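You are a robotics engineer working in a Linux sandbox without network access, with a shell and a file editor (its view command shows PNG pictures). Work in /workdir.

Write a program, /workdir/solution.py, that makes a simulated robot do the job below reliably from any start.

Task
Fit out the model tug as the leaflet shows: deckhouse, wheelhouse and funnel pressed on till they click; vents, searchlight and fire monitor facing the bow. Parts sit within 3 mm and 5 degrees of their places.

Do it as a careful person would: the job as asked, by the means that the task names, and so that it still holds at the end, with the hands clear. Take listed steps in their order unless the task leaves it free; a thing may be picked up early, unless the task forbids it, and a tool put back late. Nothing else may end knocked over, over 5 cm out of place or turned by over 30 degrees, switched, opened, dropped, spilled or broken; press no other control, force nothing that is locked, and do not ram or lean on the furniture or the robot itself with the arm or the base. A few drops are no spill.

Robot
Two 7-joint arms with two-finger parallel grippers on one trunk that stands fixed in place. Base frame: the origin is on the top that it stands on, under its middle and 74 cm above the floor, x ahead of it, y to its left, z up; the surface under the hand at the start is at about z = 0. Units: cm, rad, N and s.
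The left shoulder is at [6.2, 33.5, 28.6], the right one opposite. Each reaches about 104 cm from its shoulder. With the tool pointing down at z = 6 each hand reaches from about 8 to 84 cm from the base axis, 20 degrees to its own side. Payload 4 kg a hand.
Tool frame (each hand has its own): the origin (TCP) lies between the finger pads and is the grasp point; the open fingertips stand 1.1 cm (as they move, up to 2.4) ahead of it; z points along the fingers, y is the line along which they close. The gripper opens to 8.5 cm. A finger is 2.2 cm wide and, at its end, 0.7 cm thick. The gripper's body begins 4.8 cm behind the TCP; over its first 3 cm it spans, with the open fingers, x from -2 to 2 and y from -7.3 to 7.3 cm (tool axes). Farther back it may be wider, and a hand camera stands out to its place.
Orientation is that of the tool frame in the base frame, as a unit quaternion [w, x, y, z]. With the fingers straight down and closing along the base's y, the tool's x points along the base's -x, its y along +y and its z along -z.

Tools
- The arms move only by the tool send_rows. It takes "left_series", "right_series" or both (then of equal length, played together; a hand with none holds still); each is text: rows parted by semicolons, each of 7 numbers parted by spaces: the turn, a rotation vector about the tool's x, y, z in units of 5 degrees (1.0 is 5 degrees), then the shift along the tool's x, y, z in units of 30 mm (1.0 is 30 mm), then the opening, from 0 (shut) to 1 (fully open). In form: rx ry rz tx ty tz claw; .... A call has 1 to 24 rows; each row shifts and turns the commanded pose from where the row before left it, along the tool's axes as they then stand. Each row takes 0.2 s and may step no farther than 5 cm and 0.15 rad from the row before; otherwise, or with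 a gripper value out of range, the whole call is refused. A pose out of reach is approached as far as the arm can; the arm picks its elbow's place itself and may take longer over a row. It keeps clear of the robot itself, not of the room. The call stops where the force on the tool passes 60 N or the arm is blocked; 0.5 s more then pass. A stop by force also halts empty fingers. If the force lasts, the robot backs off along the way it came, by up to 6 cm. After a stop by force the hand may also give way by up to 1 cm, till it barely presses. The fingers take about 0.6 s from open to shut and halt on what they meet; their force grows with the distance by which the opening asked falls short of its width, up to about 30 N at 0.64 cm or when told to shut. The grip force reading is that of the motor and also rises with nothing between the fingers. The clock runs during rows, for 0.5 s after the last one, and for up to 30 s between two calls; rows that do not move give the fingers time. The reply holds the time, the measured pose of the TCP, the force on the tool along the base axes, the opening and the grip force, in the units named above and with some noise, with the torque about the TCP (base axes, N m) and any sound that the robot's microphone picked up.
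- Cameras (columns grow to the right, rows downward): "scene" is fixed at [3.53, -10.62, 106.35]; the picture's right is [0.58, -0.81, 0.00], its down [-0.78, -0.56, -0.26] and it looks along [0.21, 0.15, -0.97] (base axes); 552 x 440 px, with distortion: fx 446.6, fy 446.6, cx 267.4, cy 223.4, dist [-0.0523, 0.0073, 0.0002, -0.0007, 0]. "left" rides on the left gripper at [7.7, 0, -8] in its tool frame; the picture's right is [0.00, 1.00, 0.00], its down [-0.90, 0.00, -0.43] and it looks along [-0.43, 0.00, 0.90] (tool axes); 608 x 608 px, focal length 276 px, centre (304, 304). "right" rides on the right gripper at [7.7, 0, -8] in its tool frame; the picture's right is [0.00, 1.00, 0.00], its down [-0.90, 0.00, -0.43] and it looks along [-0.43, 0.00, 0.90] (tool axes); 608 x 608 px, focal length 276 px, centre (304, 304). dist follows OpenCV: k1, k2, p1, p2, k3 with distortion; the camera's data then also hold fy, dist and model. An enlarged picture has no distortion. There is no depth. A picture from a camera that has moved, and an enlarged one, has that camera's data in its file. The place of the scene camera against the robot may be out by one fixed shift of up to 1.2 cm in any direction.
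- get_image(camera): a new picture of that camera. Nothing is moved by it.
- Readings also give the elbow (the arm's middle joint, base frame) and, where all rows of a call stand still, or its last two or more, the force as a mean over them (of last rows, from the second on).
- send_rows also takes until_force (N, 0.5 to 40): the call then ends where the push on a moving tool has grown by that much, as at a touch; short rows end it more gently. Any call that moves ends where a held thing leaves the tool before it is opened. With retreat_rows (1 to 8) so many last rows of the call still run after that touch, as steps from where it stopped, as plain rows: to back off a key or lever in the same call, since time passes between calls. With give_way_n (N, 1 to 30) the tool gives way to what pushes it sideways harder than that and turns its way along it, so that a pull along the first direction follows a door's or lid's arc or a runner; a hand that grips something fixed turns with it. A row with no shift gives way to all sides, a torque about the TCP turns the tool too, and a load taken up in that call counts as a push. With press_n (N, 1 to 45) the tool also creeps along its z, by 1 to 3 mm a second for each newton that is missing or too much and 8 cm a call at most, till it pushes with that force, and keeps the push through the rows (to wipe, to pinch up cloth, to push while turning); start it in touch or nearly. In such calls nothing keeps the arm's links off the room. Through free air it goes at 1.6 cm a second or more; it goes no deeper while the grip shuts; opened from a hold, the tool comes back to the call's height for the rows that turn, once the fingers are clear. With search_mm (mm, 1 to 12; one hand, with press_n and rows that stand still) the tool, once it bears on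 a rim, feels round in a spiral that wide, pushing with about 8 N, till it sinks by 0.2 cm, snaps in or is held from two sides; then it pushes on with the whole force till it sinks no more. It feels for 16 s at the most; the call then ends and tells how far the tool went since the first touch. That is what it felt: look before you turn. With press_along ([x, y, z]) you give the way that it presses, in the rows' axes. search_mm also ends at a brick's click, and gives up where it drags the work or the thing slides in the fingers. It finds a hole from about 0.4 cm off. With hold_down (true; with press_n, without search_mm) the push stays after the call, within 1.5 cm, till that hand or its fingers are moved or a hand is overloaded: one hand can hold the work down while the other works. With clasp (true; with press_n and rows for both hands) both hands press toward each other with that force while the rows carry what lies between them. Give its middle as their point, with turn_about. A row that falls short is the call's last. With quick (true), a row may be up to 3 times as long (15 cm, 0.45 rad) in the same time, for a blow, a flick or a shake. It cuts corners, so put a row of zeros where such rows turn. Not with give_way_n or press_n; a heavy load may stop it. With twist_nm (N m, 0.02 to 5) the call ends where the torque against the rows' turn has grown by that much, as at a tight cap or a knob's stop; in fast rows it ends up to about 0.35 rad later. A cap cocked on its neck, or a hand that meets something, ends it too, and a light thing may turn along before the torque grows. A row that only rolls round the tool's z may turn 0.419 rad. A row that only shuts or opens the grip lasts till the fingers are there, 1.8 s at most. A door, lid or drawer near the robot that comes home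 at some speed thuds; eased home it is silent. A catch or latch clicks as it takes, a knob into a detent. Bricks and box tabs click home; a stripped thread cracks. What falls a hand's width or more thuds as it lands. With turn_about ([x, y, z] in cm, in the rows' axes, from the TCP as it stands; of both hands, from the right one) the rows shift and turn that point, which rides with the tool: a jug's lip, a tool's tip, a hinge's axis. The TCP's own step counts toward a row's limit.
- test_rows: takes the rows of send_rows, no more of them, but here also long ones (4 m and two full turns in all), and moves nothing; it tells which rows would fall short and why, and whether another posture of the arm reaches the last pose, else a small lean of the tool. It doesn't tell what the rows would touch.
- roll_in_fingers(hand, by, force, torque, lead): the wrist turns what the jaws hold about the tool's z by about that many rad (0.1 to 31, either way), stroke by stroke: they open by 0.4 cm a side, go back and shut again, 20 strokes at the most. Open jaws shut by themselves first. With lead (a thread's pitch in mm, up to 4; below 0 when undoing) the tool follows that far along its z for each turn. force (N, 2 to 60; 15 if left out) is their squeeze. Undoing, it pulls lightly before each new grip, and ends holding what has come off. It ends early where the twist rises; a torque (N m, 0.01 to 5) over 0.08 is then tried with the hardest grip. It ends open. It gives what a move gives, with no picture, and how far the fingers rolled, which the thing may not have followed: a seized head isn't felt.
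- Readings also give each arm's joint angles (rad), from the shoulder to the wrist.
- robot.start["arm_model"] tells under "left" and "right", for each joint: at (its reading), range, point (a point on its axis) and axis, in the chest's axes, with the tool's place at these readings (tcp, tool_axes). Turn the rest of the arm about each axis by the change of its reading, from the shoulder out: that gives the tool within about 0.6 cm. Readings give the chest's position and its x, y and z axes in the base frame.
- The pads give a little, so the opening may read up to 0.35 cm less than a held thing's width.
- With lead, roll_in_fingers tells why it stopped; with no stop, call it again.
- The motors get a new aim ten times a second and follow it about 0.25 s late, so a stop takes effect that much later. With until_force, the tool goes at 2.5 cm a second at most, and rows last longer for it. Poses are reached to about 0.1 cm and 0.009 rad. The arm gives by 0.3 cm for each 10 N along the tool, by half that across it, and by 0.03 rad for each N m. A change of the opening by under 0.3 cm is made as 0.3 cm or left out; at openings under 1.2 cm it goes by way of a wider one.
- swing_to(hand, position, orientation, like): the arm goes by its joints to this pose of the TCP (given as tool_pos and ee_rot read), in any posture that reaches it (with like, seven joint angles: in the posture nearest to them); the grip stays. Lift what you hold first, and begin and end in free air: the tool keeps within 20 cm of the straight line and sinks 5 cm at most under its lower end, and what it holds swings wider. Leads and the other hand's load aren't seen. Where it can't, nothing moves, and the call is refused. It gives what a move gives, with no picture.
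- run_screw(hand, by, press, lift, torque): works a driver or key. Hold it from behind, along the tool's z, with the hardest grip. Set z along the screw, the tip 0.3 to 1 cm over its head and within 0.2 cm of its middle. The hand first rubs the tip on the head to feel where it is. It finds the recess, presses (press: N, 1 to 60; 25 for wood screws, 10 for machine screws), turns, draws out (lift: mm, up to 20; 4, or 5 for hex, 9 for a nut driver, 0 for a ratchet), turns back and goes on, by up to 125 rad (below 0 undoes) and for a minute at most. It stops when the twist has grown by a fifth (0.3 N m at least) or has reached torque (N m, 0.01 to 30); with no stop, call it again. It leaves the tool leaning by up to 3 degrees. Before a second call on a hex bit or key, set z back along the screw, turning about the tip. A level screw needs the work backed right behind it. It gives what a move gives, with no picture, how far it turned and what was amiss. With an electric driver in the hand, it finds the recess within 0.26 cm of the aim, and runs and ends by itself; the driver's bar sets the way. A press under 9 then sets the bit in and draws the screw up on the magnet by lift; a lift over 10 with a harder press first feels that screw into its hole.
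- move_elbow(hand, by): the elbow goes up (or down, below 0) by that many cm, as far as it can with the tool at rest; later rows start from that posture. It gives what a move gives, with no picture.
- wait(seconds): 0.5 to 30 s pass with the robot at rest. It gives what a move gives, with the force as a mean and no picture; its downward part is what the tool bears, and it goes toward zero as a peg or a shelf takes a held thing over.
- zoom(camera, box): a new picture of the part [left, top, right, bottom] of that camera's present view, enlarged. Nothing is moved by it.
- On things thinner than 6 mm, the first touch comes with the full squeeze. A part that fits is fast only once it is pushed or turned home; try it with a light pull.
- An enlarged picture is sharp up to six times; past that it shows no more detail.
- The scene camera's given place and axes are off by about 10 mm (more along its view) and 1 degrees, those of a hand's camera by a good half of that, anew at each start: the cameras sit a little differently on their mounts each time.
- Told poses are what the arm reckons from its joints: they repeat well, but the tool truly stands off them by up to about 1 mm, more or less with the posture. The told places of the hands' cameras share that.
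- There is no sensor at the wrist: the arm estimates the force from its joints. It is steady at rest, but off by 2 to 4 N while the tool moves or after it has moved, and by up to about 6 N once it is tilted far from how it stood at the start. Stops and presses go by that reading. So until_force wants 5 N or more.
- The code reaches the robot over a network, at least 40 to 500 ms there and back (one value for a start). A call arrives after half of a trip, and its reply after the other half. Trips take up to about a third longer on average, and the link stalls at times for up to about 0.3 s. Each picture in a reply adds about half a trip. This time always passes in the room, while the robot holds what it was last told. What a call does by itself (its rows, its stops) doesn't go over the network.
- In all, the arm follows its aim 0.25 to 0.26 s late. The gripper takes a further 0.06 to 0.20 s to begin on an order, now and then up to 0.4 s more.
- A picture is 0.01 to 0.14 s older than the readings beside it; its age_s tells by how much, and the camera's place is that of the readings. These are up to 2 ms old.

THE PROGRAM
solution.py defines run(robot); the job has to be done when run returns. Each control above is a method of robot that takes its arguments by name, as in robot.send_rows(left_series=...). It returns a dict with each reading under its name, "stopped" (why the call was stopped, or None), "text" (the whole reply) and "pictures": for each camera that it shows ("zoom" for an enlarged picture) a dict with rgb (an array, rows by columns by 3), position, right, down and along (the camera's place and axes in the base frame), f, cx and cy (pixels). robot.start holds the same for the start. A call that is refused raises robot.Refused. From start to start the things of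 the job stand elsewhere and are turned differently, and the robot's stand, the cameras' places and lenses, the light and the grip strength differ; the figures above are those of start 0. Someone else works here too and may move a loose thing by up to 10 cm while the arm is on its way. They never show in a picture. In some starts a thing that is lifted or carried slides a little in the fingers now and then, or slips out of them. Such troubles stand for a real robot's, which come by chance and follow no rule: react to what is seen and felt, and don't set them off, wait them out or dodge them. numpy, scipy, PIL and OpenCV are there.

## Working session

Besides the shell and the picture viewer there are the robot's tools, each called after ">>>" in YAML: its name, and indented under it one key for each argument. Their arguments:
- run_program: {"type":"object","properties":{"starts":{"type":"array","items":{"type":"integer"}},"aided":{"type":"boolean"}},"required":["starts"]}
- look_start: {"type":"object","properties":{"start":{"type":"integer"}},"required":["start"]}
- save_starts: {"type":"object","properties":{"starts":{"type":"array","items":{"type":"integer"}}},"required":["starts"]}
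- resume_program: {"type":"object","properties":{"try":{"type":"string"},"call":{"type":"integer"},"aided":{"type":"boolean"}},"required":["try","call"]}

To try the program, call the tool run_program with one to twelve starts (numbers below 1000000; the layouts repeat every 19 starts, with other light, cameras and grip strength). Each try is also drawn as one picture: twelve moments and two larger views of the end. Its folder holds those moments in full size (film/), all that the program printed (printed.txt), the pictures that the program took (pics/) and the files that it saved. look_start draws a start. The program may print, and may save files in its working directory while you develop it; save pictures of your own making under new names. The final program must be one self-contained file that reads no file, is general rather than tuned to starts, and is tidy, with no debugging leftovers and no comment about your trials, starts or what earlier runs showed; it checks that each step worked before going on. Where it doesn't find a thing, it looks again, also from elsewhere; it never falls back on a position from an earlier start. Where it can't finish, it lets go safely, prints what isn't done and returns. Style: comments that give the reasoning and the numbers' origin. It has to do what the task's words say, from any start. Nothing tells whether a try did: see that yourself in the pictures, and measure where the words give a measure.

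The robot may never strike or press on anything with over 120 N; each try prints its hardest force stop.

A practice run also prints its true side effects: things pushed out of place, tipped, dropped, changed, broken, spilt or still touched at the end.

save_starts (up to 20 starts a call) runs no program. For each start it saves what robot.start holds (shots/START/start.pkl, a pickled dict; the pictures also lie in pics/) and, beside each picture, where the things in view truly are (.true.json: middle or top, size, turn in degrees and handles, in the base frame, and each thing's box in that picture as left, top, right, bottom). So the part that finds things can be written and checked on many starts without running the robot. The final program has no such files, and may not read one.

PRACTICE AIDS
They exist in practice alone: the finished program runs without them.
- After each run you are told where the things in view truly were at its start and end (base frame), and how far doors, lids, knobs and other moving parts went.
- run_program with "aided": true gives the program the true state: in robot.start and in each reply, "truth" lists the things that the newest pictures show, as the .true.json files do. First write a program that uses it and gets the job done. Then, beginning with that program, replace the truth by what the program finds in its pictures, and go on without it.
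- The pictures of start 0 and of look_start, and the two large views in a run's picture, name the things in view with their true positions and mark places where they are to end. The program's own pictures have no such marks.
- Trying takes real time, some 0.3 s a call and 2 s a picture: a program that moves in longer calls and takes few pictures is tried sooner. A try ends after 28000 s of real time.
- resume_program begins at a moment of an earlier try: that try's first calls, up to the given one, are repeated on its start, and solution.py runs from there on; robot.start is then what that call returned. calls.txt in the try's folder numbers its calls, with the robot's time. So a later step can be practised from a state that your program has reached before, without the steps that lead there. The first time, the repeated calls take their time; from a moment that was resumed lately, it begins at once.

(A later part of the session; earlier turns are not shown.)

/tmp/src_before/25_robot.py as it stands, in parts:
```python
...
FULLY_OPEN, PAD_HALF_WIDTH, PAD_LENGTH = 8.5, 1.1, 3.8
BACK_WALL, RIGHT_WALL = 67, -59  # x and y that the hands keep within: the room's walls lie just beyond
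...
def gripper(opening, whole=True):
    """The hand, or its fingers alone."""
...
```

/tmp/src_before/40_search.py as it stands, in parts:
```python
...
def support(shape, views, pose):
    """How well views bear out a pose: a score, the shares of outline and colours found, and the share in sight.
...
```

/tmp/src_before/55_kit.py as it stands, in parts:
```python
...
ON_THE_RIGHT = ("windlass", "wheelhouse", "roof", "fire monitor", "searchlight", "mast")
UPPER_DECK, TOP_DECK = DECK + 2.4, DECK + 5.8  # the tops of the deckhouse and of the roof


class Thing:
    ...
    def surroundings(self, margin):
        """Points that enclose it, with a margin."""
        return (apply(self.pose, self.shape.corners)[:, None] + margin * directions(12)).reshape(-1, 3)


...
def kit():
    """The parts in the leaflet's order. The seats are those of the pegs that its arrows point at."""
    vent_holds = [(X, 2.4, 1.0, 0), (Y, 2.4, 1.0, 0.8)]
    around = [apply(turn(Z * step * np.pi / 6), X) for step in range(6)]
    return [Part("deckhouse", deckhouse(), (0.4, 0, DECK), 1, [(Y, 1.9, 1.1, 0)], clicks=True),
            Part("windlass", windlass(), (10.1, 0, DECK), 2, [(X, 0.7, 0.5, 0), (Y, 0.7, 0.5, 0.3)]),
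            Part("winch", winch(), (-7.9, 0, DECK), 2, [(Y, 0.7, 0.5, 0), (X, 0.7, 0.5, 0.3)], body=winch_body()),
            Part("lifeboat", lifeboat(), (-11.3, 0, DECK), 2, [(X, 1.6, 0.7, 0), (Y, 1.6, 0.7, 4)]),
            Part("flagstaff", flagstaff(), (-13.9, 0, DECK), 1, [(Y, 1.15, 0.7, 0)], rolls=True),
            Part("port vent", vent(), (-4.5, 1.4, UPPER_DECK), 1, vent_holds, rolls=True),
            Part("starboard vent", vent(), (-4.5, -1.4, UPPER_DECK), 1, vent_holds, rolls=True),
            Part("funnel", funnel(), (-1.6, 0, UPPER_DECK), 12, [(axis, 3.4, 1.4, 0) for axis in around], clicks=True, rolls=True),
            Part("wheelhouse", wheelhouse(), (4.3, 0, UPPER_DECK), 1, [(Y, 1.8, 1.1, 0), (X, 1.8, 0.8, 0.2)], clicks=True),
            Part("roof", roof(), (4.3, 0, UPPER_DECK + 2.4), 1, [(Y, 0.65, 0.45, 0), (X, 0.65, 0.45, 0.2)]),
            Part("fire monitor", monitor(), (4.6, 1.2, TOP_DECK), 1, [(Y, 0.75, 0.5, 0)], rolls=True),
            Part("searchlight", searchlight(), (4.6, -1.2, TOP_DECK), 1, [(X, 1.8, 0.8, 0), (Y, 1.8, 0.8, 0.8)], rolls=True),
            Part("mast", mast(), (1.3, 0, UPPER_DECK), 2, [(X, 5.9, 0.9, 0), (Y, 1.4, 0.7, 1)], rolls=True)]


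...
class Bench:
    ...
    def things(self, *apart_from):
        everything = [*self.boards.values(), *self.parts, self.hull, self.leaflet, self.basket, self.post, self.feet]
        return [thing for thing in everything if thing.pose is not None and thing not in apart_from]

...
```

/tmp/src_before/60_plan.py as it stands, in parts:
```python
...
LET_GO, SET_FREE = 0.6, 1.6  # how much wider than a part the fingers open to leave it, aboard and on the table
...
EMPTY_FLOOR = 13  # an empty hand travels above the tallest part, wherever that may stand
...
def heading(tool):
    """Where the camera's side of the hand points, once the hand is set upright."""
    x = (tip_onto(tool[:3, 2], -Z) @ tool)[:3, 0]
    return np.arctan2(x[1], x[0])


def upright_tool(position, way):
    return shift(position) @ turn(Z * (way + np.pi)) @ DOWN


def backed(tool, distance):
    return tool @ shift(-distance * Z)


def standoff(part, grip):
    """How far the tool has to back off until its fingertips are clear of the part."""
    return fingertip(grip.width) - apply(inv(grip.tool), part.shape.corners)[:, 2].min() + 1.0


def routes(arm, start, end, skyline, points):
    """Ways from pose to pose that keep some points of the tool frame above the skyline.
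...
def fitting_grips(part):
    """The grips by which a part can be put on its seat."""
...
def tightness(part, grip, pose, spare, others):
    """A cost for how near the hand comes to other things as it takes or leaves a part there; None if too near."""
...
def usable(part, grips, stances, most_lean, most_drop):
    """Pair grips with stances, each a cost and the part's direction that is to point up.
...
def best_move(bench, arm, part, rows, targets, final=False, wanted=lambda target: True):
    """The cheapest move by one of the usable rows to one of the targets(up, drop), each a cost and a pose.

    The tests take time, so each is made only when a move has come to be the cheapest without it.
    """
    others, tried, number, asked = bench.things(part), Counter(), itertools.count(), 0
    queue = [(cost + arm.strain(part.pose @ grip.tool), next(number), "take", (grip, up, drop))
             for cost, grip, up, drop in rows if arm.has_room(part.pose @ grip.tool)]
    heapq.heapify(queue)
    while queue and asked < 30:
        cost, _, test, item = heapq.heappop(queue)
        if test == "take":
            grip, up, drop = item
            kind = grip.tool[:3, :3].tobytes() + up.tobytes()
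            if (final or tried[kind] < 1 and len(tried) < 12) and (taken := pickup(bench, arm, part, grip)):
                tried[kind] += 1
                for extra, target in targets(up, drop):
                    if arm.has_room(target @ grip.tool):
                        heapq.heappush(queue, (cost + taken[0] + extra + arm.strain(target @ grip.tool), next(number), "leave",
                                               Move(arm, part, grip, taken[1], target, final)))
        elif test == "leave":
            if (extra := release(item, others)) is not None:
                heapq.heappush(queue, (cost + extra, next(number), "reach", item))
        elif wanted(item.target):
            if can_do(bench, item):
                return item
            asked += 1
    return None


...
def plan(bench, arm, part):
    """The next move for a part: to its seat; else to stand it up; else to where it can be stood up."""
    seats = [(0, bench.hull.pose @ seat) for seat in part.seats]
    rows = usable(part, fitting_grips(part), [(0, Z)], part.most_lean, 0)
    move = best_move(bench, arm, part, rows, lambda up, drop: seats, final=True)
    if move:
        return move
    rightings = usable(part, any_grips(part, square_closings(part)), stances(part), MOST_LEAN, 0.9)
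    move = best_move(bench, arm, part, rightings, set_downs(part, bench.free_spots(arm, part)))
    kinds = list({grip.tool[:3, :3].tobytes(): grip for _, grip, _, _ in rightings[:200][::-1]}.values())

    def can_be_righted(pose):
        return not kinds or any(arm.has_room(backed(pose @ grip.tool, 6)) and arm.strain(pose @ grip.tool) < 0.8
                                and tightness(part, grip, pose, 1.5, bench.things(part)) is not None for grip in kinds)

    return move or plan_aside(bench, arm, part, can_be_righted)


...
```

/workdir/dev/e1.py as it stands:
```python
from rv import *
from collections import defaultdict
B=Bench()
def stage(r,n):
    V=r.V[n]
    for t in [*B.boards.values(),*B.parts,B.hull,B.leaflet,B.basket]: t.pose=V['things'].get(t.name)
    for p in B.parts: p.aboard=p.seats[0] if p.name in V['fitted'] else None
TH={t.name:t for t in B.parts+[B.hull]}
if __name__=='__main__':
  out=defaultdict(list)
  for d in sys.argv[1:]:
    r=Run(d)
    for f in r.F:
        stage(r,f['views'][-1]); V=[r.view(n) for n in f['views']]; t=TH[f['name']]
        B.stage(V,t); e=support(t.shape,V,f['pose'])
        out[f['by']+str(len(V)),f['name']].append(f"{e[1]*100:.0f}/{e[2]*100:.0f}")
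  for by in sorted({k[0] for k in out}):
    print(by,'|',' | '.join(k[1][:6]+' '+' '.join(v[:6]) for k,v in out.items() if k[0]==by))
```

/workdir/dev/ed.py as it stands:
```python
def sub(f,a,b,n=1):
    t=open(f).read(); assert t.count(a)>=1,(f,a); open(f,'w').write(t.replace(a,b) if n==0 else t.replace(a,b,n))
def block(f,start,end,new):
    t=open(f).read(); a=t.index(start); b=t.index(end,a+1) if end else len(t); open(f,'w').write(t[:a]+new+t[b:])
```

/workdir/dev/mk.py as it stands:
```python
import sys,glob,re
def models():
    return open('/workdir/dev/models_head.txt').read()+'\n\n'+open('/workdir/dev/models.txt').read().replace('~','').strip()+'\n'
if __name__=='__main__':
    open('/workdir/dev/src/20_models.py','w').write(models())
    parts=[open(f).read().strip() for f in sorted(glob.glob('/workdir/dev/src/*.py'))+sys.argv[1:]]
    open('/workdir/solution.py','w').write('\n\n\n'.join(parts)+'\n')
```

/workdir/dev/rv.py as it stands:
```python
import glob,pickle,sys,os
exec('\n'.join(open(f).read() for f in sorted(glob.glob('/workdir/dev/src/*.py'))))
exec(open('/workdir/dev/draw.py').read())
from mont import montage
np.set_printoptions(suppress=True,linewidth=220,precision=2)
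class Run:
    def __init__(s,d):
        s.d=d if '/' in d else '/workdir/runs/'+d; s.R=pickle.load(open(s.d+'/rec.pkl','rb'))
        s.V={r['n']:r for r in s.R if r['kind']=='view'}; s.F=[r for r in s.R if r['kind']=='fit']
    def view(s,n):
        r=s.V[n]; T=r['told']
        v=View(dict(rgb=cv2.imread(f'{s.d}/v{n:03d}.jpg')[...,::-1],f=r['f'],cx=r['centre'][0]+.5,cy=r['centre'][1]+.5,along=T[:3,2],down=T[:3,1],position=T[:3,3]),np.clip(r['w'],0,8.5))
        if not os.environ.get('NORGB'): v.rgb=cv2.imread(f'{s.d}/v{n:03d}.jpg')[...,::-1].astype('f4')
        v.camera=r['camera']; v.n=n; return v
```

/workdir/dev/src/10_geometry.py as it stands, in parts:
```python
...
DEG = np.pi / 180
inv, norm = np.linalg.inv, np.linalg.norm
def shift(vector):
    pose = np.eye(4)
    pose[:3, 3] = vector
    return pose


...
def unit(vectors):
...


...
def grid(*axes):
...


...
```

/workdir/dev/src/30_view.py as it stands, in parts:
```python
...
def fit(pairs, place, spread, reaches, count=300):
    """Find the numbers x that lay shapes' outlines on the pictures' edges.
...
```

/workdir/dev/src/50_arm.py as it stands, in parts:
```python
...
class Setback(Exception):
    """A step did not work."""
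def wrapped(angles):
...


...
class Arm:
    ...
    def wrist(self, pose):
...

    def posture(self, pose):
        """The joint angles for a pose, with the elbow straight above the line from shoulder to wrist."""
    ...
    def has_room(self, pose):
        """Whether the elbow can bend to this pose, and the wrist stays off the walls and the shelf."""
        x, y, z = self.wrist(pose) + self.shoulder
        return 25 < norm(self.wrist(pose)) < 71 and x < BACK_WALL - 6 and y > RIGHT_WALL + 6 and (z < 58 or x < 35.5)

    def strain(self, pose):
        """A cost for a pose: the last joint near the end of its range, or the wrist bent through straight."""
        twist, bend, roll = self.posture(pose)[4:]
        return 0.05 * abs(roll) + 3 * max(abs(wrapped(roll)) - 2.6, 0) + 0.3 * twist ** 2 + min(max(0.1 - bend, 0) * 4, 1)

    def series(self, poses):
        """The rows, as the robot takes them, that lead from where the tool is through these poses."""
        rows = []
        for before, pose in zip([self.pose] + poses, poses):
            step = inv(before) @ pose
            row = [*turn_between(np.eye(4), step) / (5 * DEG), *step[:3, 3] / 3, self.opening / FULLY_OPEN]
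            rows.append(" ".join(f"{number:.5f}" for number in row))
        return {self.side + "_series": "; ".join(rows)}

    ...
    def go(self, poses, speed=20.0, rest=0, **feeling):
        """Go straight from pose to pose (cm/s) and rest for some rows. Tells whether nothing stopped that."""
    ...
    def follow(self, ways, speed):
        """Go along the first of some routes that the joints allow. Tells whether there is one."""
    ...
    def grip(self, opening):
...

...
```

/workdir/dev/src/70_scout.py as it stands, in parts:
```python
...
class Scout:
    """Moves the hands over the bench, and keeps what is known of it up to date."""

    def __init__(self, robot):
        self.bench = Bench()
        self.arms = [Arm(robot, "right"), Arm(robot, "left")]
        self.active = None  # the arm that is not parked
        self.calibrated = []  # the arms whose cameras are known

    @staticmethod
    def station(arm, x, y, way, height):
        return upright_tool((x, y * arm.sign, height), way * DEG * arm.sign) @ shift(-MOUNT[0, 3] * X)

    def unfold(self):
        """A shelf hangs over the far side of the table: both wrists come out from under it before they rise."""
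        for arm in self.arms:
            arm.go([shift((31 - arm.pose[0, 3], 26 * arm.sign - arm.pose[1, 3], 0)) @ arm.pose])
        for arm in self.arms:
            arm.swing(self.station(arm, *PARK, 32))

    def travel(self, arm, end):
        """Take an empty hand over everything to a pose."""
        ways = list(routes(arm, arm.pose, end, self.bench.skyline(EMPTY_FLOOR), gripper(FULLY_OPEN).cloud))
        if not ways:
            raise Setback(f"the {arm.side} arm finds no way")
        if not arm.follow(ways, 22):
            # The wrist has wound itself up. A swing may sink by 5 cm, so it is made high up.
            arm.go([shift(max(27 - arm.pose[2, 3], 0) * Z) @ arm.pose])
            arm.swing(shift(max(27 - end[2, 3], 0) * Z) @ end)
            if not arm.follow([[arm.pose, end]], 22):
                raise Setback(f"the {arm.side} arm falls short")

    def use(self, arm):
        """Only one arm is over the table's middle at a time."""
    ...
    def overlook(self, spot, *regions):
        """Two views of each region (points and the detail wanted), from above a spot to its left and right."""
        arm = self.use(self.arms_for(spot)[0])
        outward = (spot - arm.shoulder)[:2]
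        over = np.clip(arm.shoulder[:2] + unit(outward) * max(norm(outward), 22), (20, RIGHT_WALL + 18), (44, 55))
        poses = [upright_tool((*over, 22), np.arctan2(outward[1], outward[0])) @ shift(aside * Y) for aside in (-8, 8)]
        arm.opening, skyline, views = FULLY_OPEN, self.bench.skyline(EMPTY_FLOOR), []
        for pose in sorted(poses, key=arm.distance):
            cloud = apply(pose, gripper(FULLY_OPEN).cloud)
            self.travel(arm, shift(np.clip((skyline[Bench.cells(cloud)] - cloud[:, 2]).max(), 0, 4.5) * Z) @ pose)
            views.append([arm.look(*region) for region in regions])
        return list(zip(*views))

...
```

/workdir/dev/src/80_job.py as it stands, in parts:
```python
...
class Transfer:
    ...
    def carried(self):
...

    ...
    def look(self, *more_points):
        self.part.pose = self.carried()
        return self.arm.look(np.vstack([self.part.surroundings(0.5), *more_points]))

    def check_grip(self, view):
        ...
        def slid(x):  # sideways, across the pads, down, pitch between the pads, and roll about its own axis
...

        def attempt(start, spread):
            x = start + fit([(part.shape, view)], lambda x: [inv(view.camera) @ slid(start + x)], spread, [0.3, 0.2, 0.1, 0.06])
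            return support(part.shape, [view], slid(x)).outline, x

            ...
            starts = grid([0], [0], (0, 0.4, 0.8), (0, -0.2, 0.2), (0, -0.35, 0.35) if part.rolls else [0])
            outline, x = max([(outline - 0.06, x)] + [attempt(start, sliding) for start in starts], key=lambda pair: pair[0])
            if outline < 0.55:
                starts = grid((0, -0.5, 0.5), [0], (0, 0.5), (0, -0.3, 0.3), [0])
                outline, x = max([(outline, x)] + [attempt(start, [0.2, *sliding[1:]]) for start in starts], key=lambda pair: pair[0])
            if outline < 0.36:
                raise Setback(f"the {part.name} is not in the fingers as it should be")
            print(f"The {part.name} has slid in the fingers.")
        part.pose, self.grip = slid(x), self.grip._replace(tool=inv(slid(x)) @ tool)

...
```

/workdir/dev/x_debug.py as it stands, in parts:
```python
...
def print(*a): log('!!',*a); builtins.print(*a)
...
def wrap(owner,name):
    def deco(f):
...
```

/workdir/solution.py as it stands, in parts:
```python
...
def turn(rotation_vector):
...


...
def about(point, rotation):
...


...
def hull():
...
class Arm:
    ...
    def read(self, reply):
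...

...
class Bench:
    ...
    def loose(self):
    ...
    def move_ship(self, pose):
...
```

```bash
cd /workdir/dev; cat > /tmp/e.py <<'E'
from ed import *
f='src/80_job.py'
block(f,"        def attempt(start, spread):","        part.pose, self.grip = slid(x)",'''        def best_fit(starts, spread):
            fits = [start + fit([(part.shape, view)], lambda x: [inv(view.camera) @ slid(start + x)], spread, [0.3, 0.2, 0.1, 0.06])
                    for start in starts]
            return max(((support(part.shape, [view], slid(x)).outline, tuple(x)) for x in fits))

        still, sliding = np.zeros((1, 5)), [0.01, 0.05, 0.4, 6 * DEG, 8 * DEG if part.rolls else 1e-4]
        outline, x = best_fit(still, [0.1, 0.1, 1e-3, 1e-4, 1e-4])
        shifted = abs(x[0]) > 0.12
        if shifted or outline < max(0.62, best_fit(still, sliding)[0] - 0.12):
            rolls = (0, -0.35, 0.35) if part.rolls else [0]
            slide = best_fit(grid([0], [0], (0, 0.4, 0.8), (0, -0.2, 0.2), rolls), sliding)
            if slide[0] < 0.62:
                starts = grid((0, -0.5, 0.5), [0], np.arange(0, 2.6, 0.5), (0, -0.25, 0.25), [0])
                slide = max(slide, best_fit(starts, [0.2, *sliding[1:]]))
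            if slide[0] > outline + (-0.06 if shifted else 0.1):
                print(f"The {part.name} has slid in the fingers.")
                outline, x = slide
        if outline < 0.36:
            raise Setback(f"the {part.name} is not in the fingers as it should be")
''')
sub(f,'''        self.part.pose = self.carried()
        return self.arm.look(np.vstack([self.part.surroundings(0.5), *more_points]))''','''        """A view of the part in the fingers, and of the 2 cm below it into which it may have slid."""
        self.part.pose = self.carried()
        points = self.part.surroundings(0.5)
        return self.arm.look(np.vstack([points, points - 2 * Z, *more_points]))''')
E
PYTHONPATH=. python3 /tmp/e.py; sed -i 's/slide = best_fit/found = best_fit/; s/slide\[0\]/found[0]/; s/slide = max(slide,/found = max(found,/; s/outline, x = slide$/outline, x = found/' src/80_job.py
export OMP_NUM_THREADS=1
(python3 g2.py 016_start{210,221,223,225,226} 017_start211 > /tmp/g_a2.txt &  python3 g2.py 017_start{212,213,214,215,216,219} > /tmp/g_b2.txt; wait); cat /tmp/g_a.txt /tmp/g_b.txt > /tmp/g1; cat /tmp/g_a2.txt /tmp/g_b2.txt | diff /tmp/g1 - | grep '^[<>]' | grep -v '^< 01'
```

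```text
> 016_start210 44 7s 
> 016_start221 46 10s 
> 016_start223 43 6s 
> 016_start225 41 13s 
> 016_start226 39 6s 
<   deckhouse v24  53 T-2,46,0 E2,46,0,t-4/1
<   deckhouse v25  57 T-8,37,0 E-4,38,0,t5/5
<   deckhouse v26  58 T-12,42,0 E-7,42,0,t3/4
> 017_start212 47 6s 
> 017_start213 31 6s 
> 017_start214 52 11s 
<   mast v167 S 57 T-10,196,-1 E17,74,-2,t-4/0
<   mast v168 S 65 T31,237,-14 E23,38,0,t0/10
<   mast v169  59 T34,234,-13 E27,36,0,t0/10
<   mast v170  61 T33,242,-18 E14,44,-5,t1/12
<   mast v171  55 T35,235,-18 E21,36,-5,t1/11
<   mast v172 S 72 T44,241,-20 E17,28,-1,t0/13
> 017_start216 47 18s 
>   mast v170  61 T33,242,-18 E4,30,-4,t1/12
> 017_start219 43 9s 
<   fire monitor v148  49 T11,-3,-19 E7,-3,-19,t1/1
<   fire monitor v149  45 T3,-4,-19 E0,-4,-19,t0/1
```

```bash
cd /workdir/dev; for r in ../runs/017*/; do echo $r; grep -h "WIDE" $r/log.txt | awk '{printf "%s\n",$0}' | sed 's/  */ /g' | sort -t, -k2 -n | head -2; done; ./lg 017_start212 170 | grep -B3 -A3 WIDE | head -40
```

```text
../runs/017_start211/
../runs/017_start212/
../runs/017_start213/
../runs/017_start214/
 WIDE 695 [33.31, -56.0, 50.88] [31.87, -26.03, 3.46] [-0.684, 1.016, -0.358, 2.019, -0.414, 0.909, 2.761]
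 WIDE 696 [33.29, -56.0, 50.8] [31.82, -25.85, 3.55] [-0.684, 1.019, -0.363, 2.016, -0.41, 0.916, 2.765]
../runs/017_start215/
../runs/017_start216/
 WIDE 863 [37.03, -55.8, 45.6] [45.09, -28.84, 6.06] [-0.616, 1.162, -0.513, 1.429, -0.216, 1.365, 2.431]
 WIDE 861 [35.79, -51.21, 52.11] [40.79, -29.49, 6.64] [-0.529, 0.986, -0.585, 1.604, 0.063, 1.248, 1.515]
../runs/017_start219/
```

```bash
cd /workdir/dev; cat > /tmp/e.py <<'E'
from ed import *
f='src/55_kit.py'
sub(f,"(Y, 2.4, 1.0, 0.8)","(Y, 2.4, 1.0, MAKESHIFT)")
sub(f,"(Y, 1.8, 0.8, 0.8)","(Y, 1.8, 0.8, MAKESHIFT)")
sub(f,'''# the tops of the deckhouse and of the roof
''','''# the tops of the deckhouse and of the roof
MAKESHIFT = 10  # the cost of a hold on a rounded head, which the pads tend to squeeze out
''')
f='src/60_plan.py'
sub(f,'''    rows = usable(part, fitting_grips(part), [(0, Z)], part.most_lean, 0)
''','''    grips = sorted(fitting_grips(part), key=lambda grip: grip.cost)
    firm = [grip for grip in grips if grip.cost < MAKESHIFT]
    if any(tightness(part, grip, seats[0][1], LET_GO, bench.things(part)) is not None for grip in firm):
        grips = firm
    rows = usable(part, grips, [(0, Z)], part.most_lean, 0)
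''')
sub(f,'''                    if arm.has_room(target @ grip.tool):
''','''                    if all(arm.has_room(backed(target @ grip.tool, back)) for back in (0, standoff(part, grip))):
''')
f='src/50_arm.py'
sub(f,'''x < BACK_WALL - 6 and y > RIGHT_WALL + 6 and''','''x < BACK_WALL - 7 and y > RIGHT_WALL + 9 and''')
block(f,"    def strain(self, pose):","    def series(",'''    def strain(self, pose):
        """A cost for a pose: the last joint near its stop, the wrist bent through straight, or the elbow near the wall."""
        twist, bend, roll = self.posture(pose)[4:]
        joints = 0.05 * abs(roll) + 3 * max(abs(wrapped(roll)) - 2.6, 0) + 0.3 * twist ** 2 + min(max(0.1 - bend, 0) * 4, 1)
        return joints + 0.15 * max(RIGHT_WALL + 16 - (self.wrist(pose) + self.shoulder)[1], 0)

''')
f='src/70_scout.py'
sub(f,"RIGHT_WALL + 18","RIGHT_WALL + 19")
block(f,"    def travel(self, arm, end):","        if not arm.follow(ways, 22):",'''    @staticmethod
    def above(arm, spot):
        """An upright pose as nearly over a spot as the arm has room for, with the camera outward."""
        outward = (spot - arm.shoulder)[:2]
        over = np.clip(arm.shoulder[:2] + unit(outward) * max(norm(outward), 22), (20, RIGHT_WALL + 19), (44, 55))
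        return upright_tool((*over, 22), np.arctan2(outward[1], outward[0]))

    def travel(self, arm, end):
        """Take an empty hand over everything to a pose."""
        skyline, hand = self.bench.skyline(EMPTY_FLOOR), gripper(FULLY_OPEN).cloud
        ways = list(routes(arm, arm.pose, end, skyline, hand))
        if not ways:  # a hand that leans towards a wall has to rise and come upright first
            arm.go([upright_tool(self.above(arm, arm.pose[:3, 3])[:3, 3], heading(arm.pose))], 10)
            ways = list(routes(arm, arm.pose, end, skyline, hand))
        if not ways:
            raise Setback(f"the {arm.side} arm finds no way")
''')
block(f,'''        outward = (spot - arm.shoulder)[:2]
        over = np.clip(arm.shoulder[:2] + unit(outward) * max(norm(outward), 22), (20, RIGHT_WALL + 19), (44, 55))
        poses''',"        arm.opening, skyline, views",'''        poses = [self.above(arm, spot) @ shift(aside * Y) for aside in (-8, 8)]
''')
E
PYTHONPATH=. python3 /tmp/e.py; sed -n '/def overlook/,/return list/p' src/70_scout.py; export OMP_NUM_THREADS=1
(timeout 560 python3 p1.py 0 1 2 3 4 5 6 7 8 9 > /tmp/p_a.txt 2>&1 &  timeout 560 python3 p1.py 10 11 12 13 14 15 16 17 18 > /tmp/p_b.txt 2>&1; wait); cat /tmp/p_a.txt /tmp/p_b.txt | sed -E 's/[a-z ]{4,5}\([xy]\) //g'
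```

```text
    def overlook(self, spot, *regions):
        """Two views of each region (points and the detail wanted), from above a spot to its left and right."""
        arm = self.use(self.arms_for(spot)[0])
        poses = [self.above(arm, spot) @ shift(aside * Y) for aside in (-8, 8)]
        arm.opening, skyline, views = FULLY_OPEN, self.bench.skyline(EMPTY_FLOOR), []
        for pose in sorted(poses, key=arm.distance):
            cloud = apply(pose, gripper(FULLY_OPEN).cloud)
            self.travel(arm, shift(np.clip((skyline[Bench.cells(cloud)] - cloud[:, 2]).max(), 0, 4.5) * Z) @ pose)
            views.append([arm.look(*region) for region in regions])
        return list(zip(*views))
0: windl<115>(y24,24)<115>(y48,47)<20>(y0,20)(x) winch<104>(y0,0 13s)<104>(y48,56)(y) lifeb<25>(x25,0 16s) flags(y8,8) port (y24,24)(x) starb(y24,24)(x) funne(y~16,16) wheel(x8,8)fire (y32,32) searc(x16,16) 52s
1: lifeb(x8,8 9s) flags(y8,8) starb(x24,24) funne<92>(x~8,8)<92>(x41,52)(x~) searc(x24,24) mast(x8,8)  24s
2: deckh<9>(y9,0) windl<24>(x18,39)(x) winch(y24,24) lifeb(x8,8 8s) flags(y8,8) port <90>(x~48,42)(x) starb(y~18,18 39s)(x) funne(x~) roof<21>(x13,8)  60s
3: windl<29>(x24,8) winch(y8,8) flags(y8,8) port <90>(z24,24T)<90>(x49,42)(x) funne(x~) roof<19>(y7,16)  19s
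4: windl(x8,8) winch(y16,16t)(y) lifeb(x16,16) flags(y24,24) starb(y32,32)(x) funne<92>(x~24,24)<92>(x~48,44)(x) wheel(x8,8)fire (y8,8) searc(x24,24) 23s
5: windl(x16,16) winch(y)(y) lifeb(x0,0 16s) flags(y8,8) port (x16,16) starb<86>(y40,46)(x) funne<90>(z)<90>(y~48,42)(x~) roof<18>(x18,0) mast<93>(y5,5)<93>(y40,53)(x)  36s
6: windl<25>(x11,16) winch(y32,32) lifeb<6>(x9,8) flags(y8,8) funne(x~16,16) wheel(x8,8) roof<17>(x6,16)  9s
7: windl(x8,8) winch(y8,8) lifeb(x16,16) flags(y8,8) funne(x~16,16) searc<89>(x2,2)<89>(x48,41)(x) 10s
8: deckh<8>(y8,0) winch<23>(x16,39)(y) lifeb(y32,32) flags(y8,8) port <82>(x~48,34)(x) funne(x~16,16) roof<16>(y16,0) fire <91>(x~8,8)<91>(x~48,43 d0.5)(y)  15s
9: winch(y8,8) lifeb(x8,8) flags(y8,8) starb(x16,16) roof(y8,8) fire (y16,16)  14s
10: windl(x8,8) winch(y48,48)(y) lifeb(x24,24) flags(x16,16)(y8,8) port (x16,16) starb(x8,8) wheel<22>(y22,0)fire (y8,8) searc(x24,24) 23s
11: windl(x16,16) winch<24>(y~30,48 37s)(y) lifeb(x0,0 15s) flags(y8,8) port (x16,16) starb(x8,8) funne(x~) roof<19>(y19,0) fire (y32,32)  59s
12: winch(y8,8)(y) lifeb<81>(y0,53 d0.7)<28>(y12,16) flags(y16,16) port (x16,16) funne(x16,16) wheel(x8,8) roof(y24,24) fire (y8,8) searc(x24,24) 13s
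13: windl(x8,8) winch(y)(y) lifeb(x0,0 11s) flags(y32,32) port (x24,24) funne(y~) fire (y)(y) mast(x32,32)  22s
14: windl<24>(x18,16) winch(y8,8) lifeb(x0,0 13s) flags(y8,8) port <58>(x~24,24 17s)<58>(x50,8) starb(x16,16) fire (y8,8) mast(x8,8)  38s
15: winch(x)(y) lifeb<80>(y48,32) flags(y16,16) funne(y~8,8) fire (y)(y) searc(x8,8) 11s
16: deckh<8>(y8,0) windl(x8,8) winch(y24,24) lifeb(x8,8) flags(y8,8) funne(y~) fire (y)(y) mast(x8,8)  16s
17: windl<28>(x23,24) winch(y16,16) lifeb(y24,24t) flags(y8,8) starb(x24,24) fire (y32,32) searc(y16,16)(x) 7s
18: deckh<7>(y7,0) winch<18>(x42,52)(y) lifeb<80>(y24,24)<80>(y32,38)<10>(x10,0 8s) flags(y24,24) port <90>(x11,11)<90>(x49,42)(x) funne<89>(x32,57t d0.5)(y~) wheel<21>(y29,16)mast<93>(y40,40)<93>(y40,53)(x)  35s
```

```bash
cd /workdir/dev; cat > x_fault.py <<'E'
DONE=set(); KIND=[0]
def once(kind,key):
    if kind!=KIND[0] or key in DONE: return False
    DONE.add(key); print('FAULT',key); return True
@wrap(Scout,'unfold')
def _(old,s):
    KIND[0]=int(round(s.arms[0].pose[0,3]*100))%3; old(s)
def displace(b,d,a): b.move_ship(shift(d)@about(b.hull.centre,turn(Z*a*DEG))@b.hull.pose)
@wrap(Transfer,'fit_on')
def _(old,j,seat):
    if j.part.name=='winch' and once(0,'hull1'): displace(j.bench,(5,-6,0),12)
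    if j.part.name=='roof' and once(0,'hull3'): displace(j.bench,(-1,1.2,0),-3)
    if j.part.name=='deckhouse' and once(1,'hull0'): displace(j.bench,(-3,2,0),5)
    return old(j,seat)
@wrap(None,'inspect')
def _(old,s,p):
    if p.name=='flagstaff' and once(0,'hull2'): displace(s.bench,(-4,7,0),-15)
    return old(s,p)
@wrap(None,'next_move')
def _(old,s,p):
    b=s.bench
    if p.name=='lifeboat' and once(1,'board'):
        M=shift((6,-4,0))@about(b.boards['left'].centre,turn(Z*.2))
        for t in [b.boards['left']]+[q for q in b.loose() if q.side=='left']: t.pose=M@t.pose
    return old(s,p)
@wrap(Transfer,'take_aim')
def _(old,j,seat):
    if j.part.name in('port vent','roof') and once(2,'back'+j.part.name): raise Setback('injected')
    return old(j,seat)
@wrap(Transfer,'press_till_click')
def _(old,j,c):
    if once(2,'press'+j.part.name): return
    return old(j,c)
E
python3 mk.py x_debug.py x_fault.py; python3 -c "import ast;ast.parse(open('/workdir/solution.py').read())"; du -sh /workdir/runs; df -h /workdir | tail -1; for s in 227 228 230 232 234 237 242 213; do echo -n "$s:$((s%19)) "; done
```

```text
941M	/workdir/runs
/dev/vda        252G  3.5G   78G   5% /
227:18 228:0 230:2 232:4 234:6 237:9 242:14 213:4 
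```

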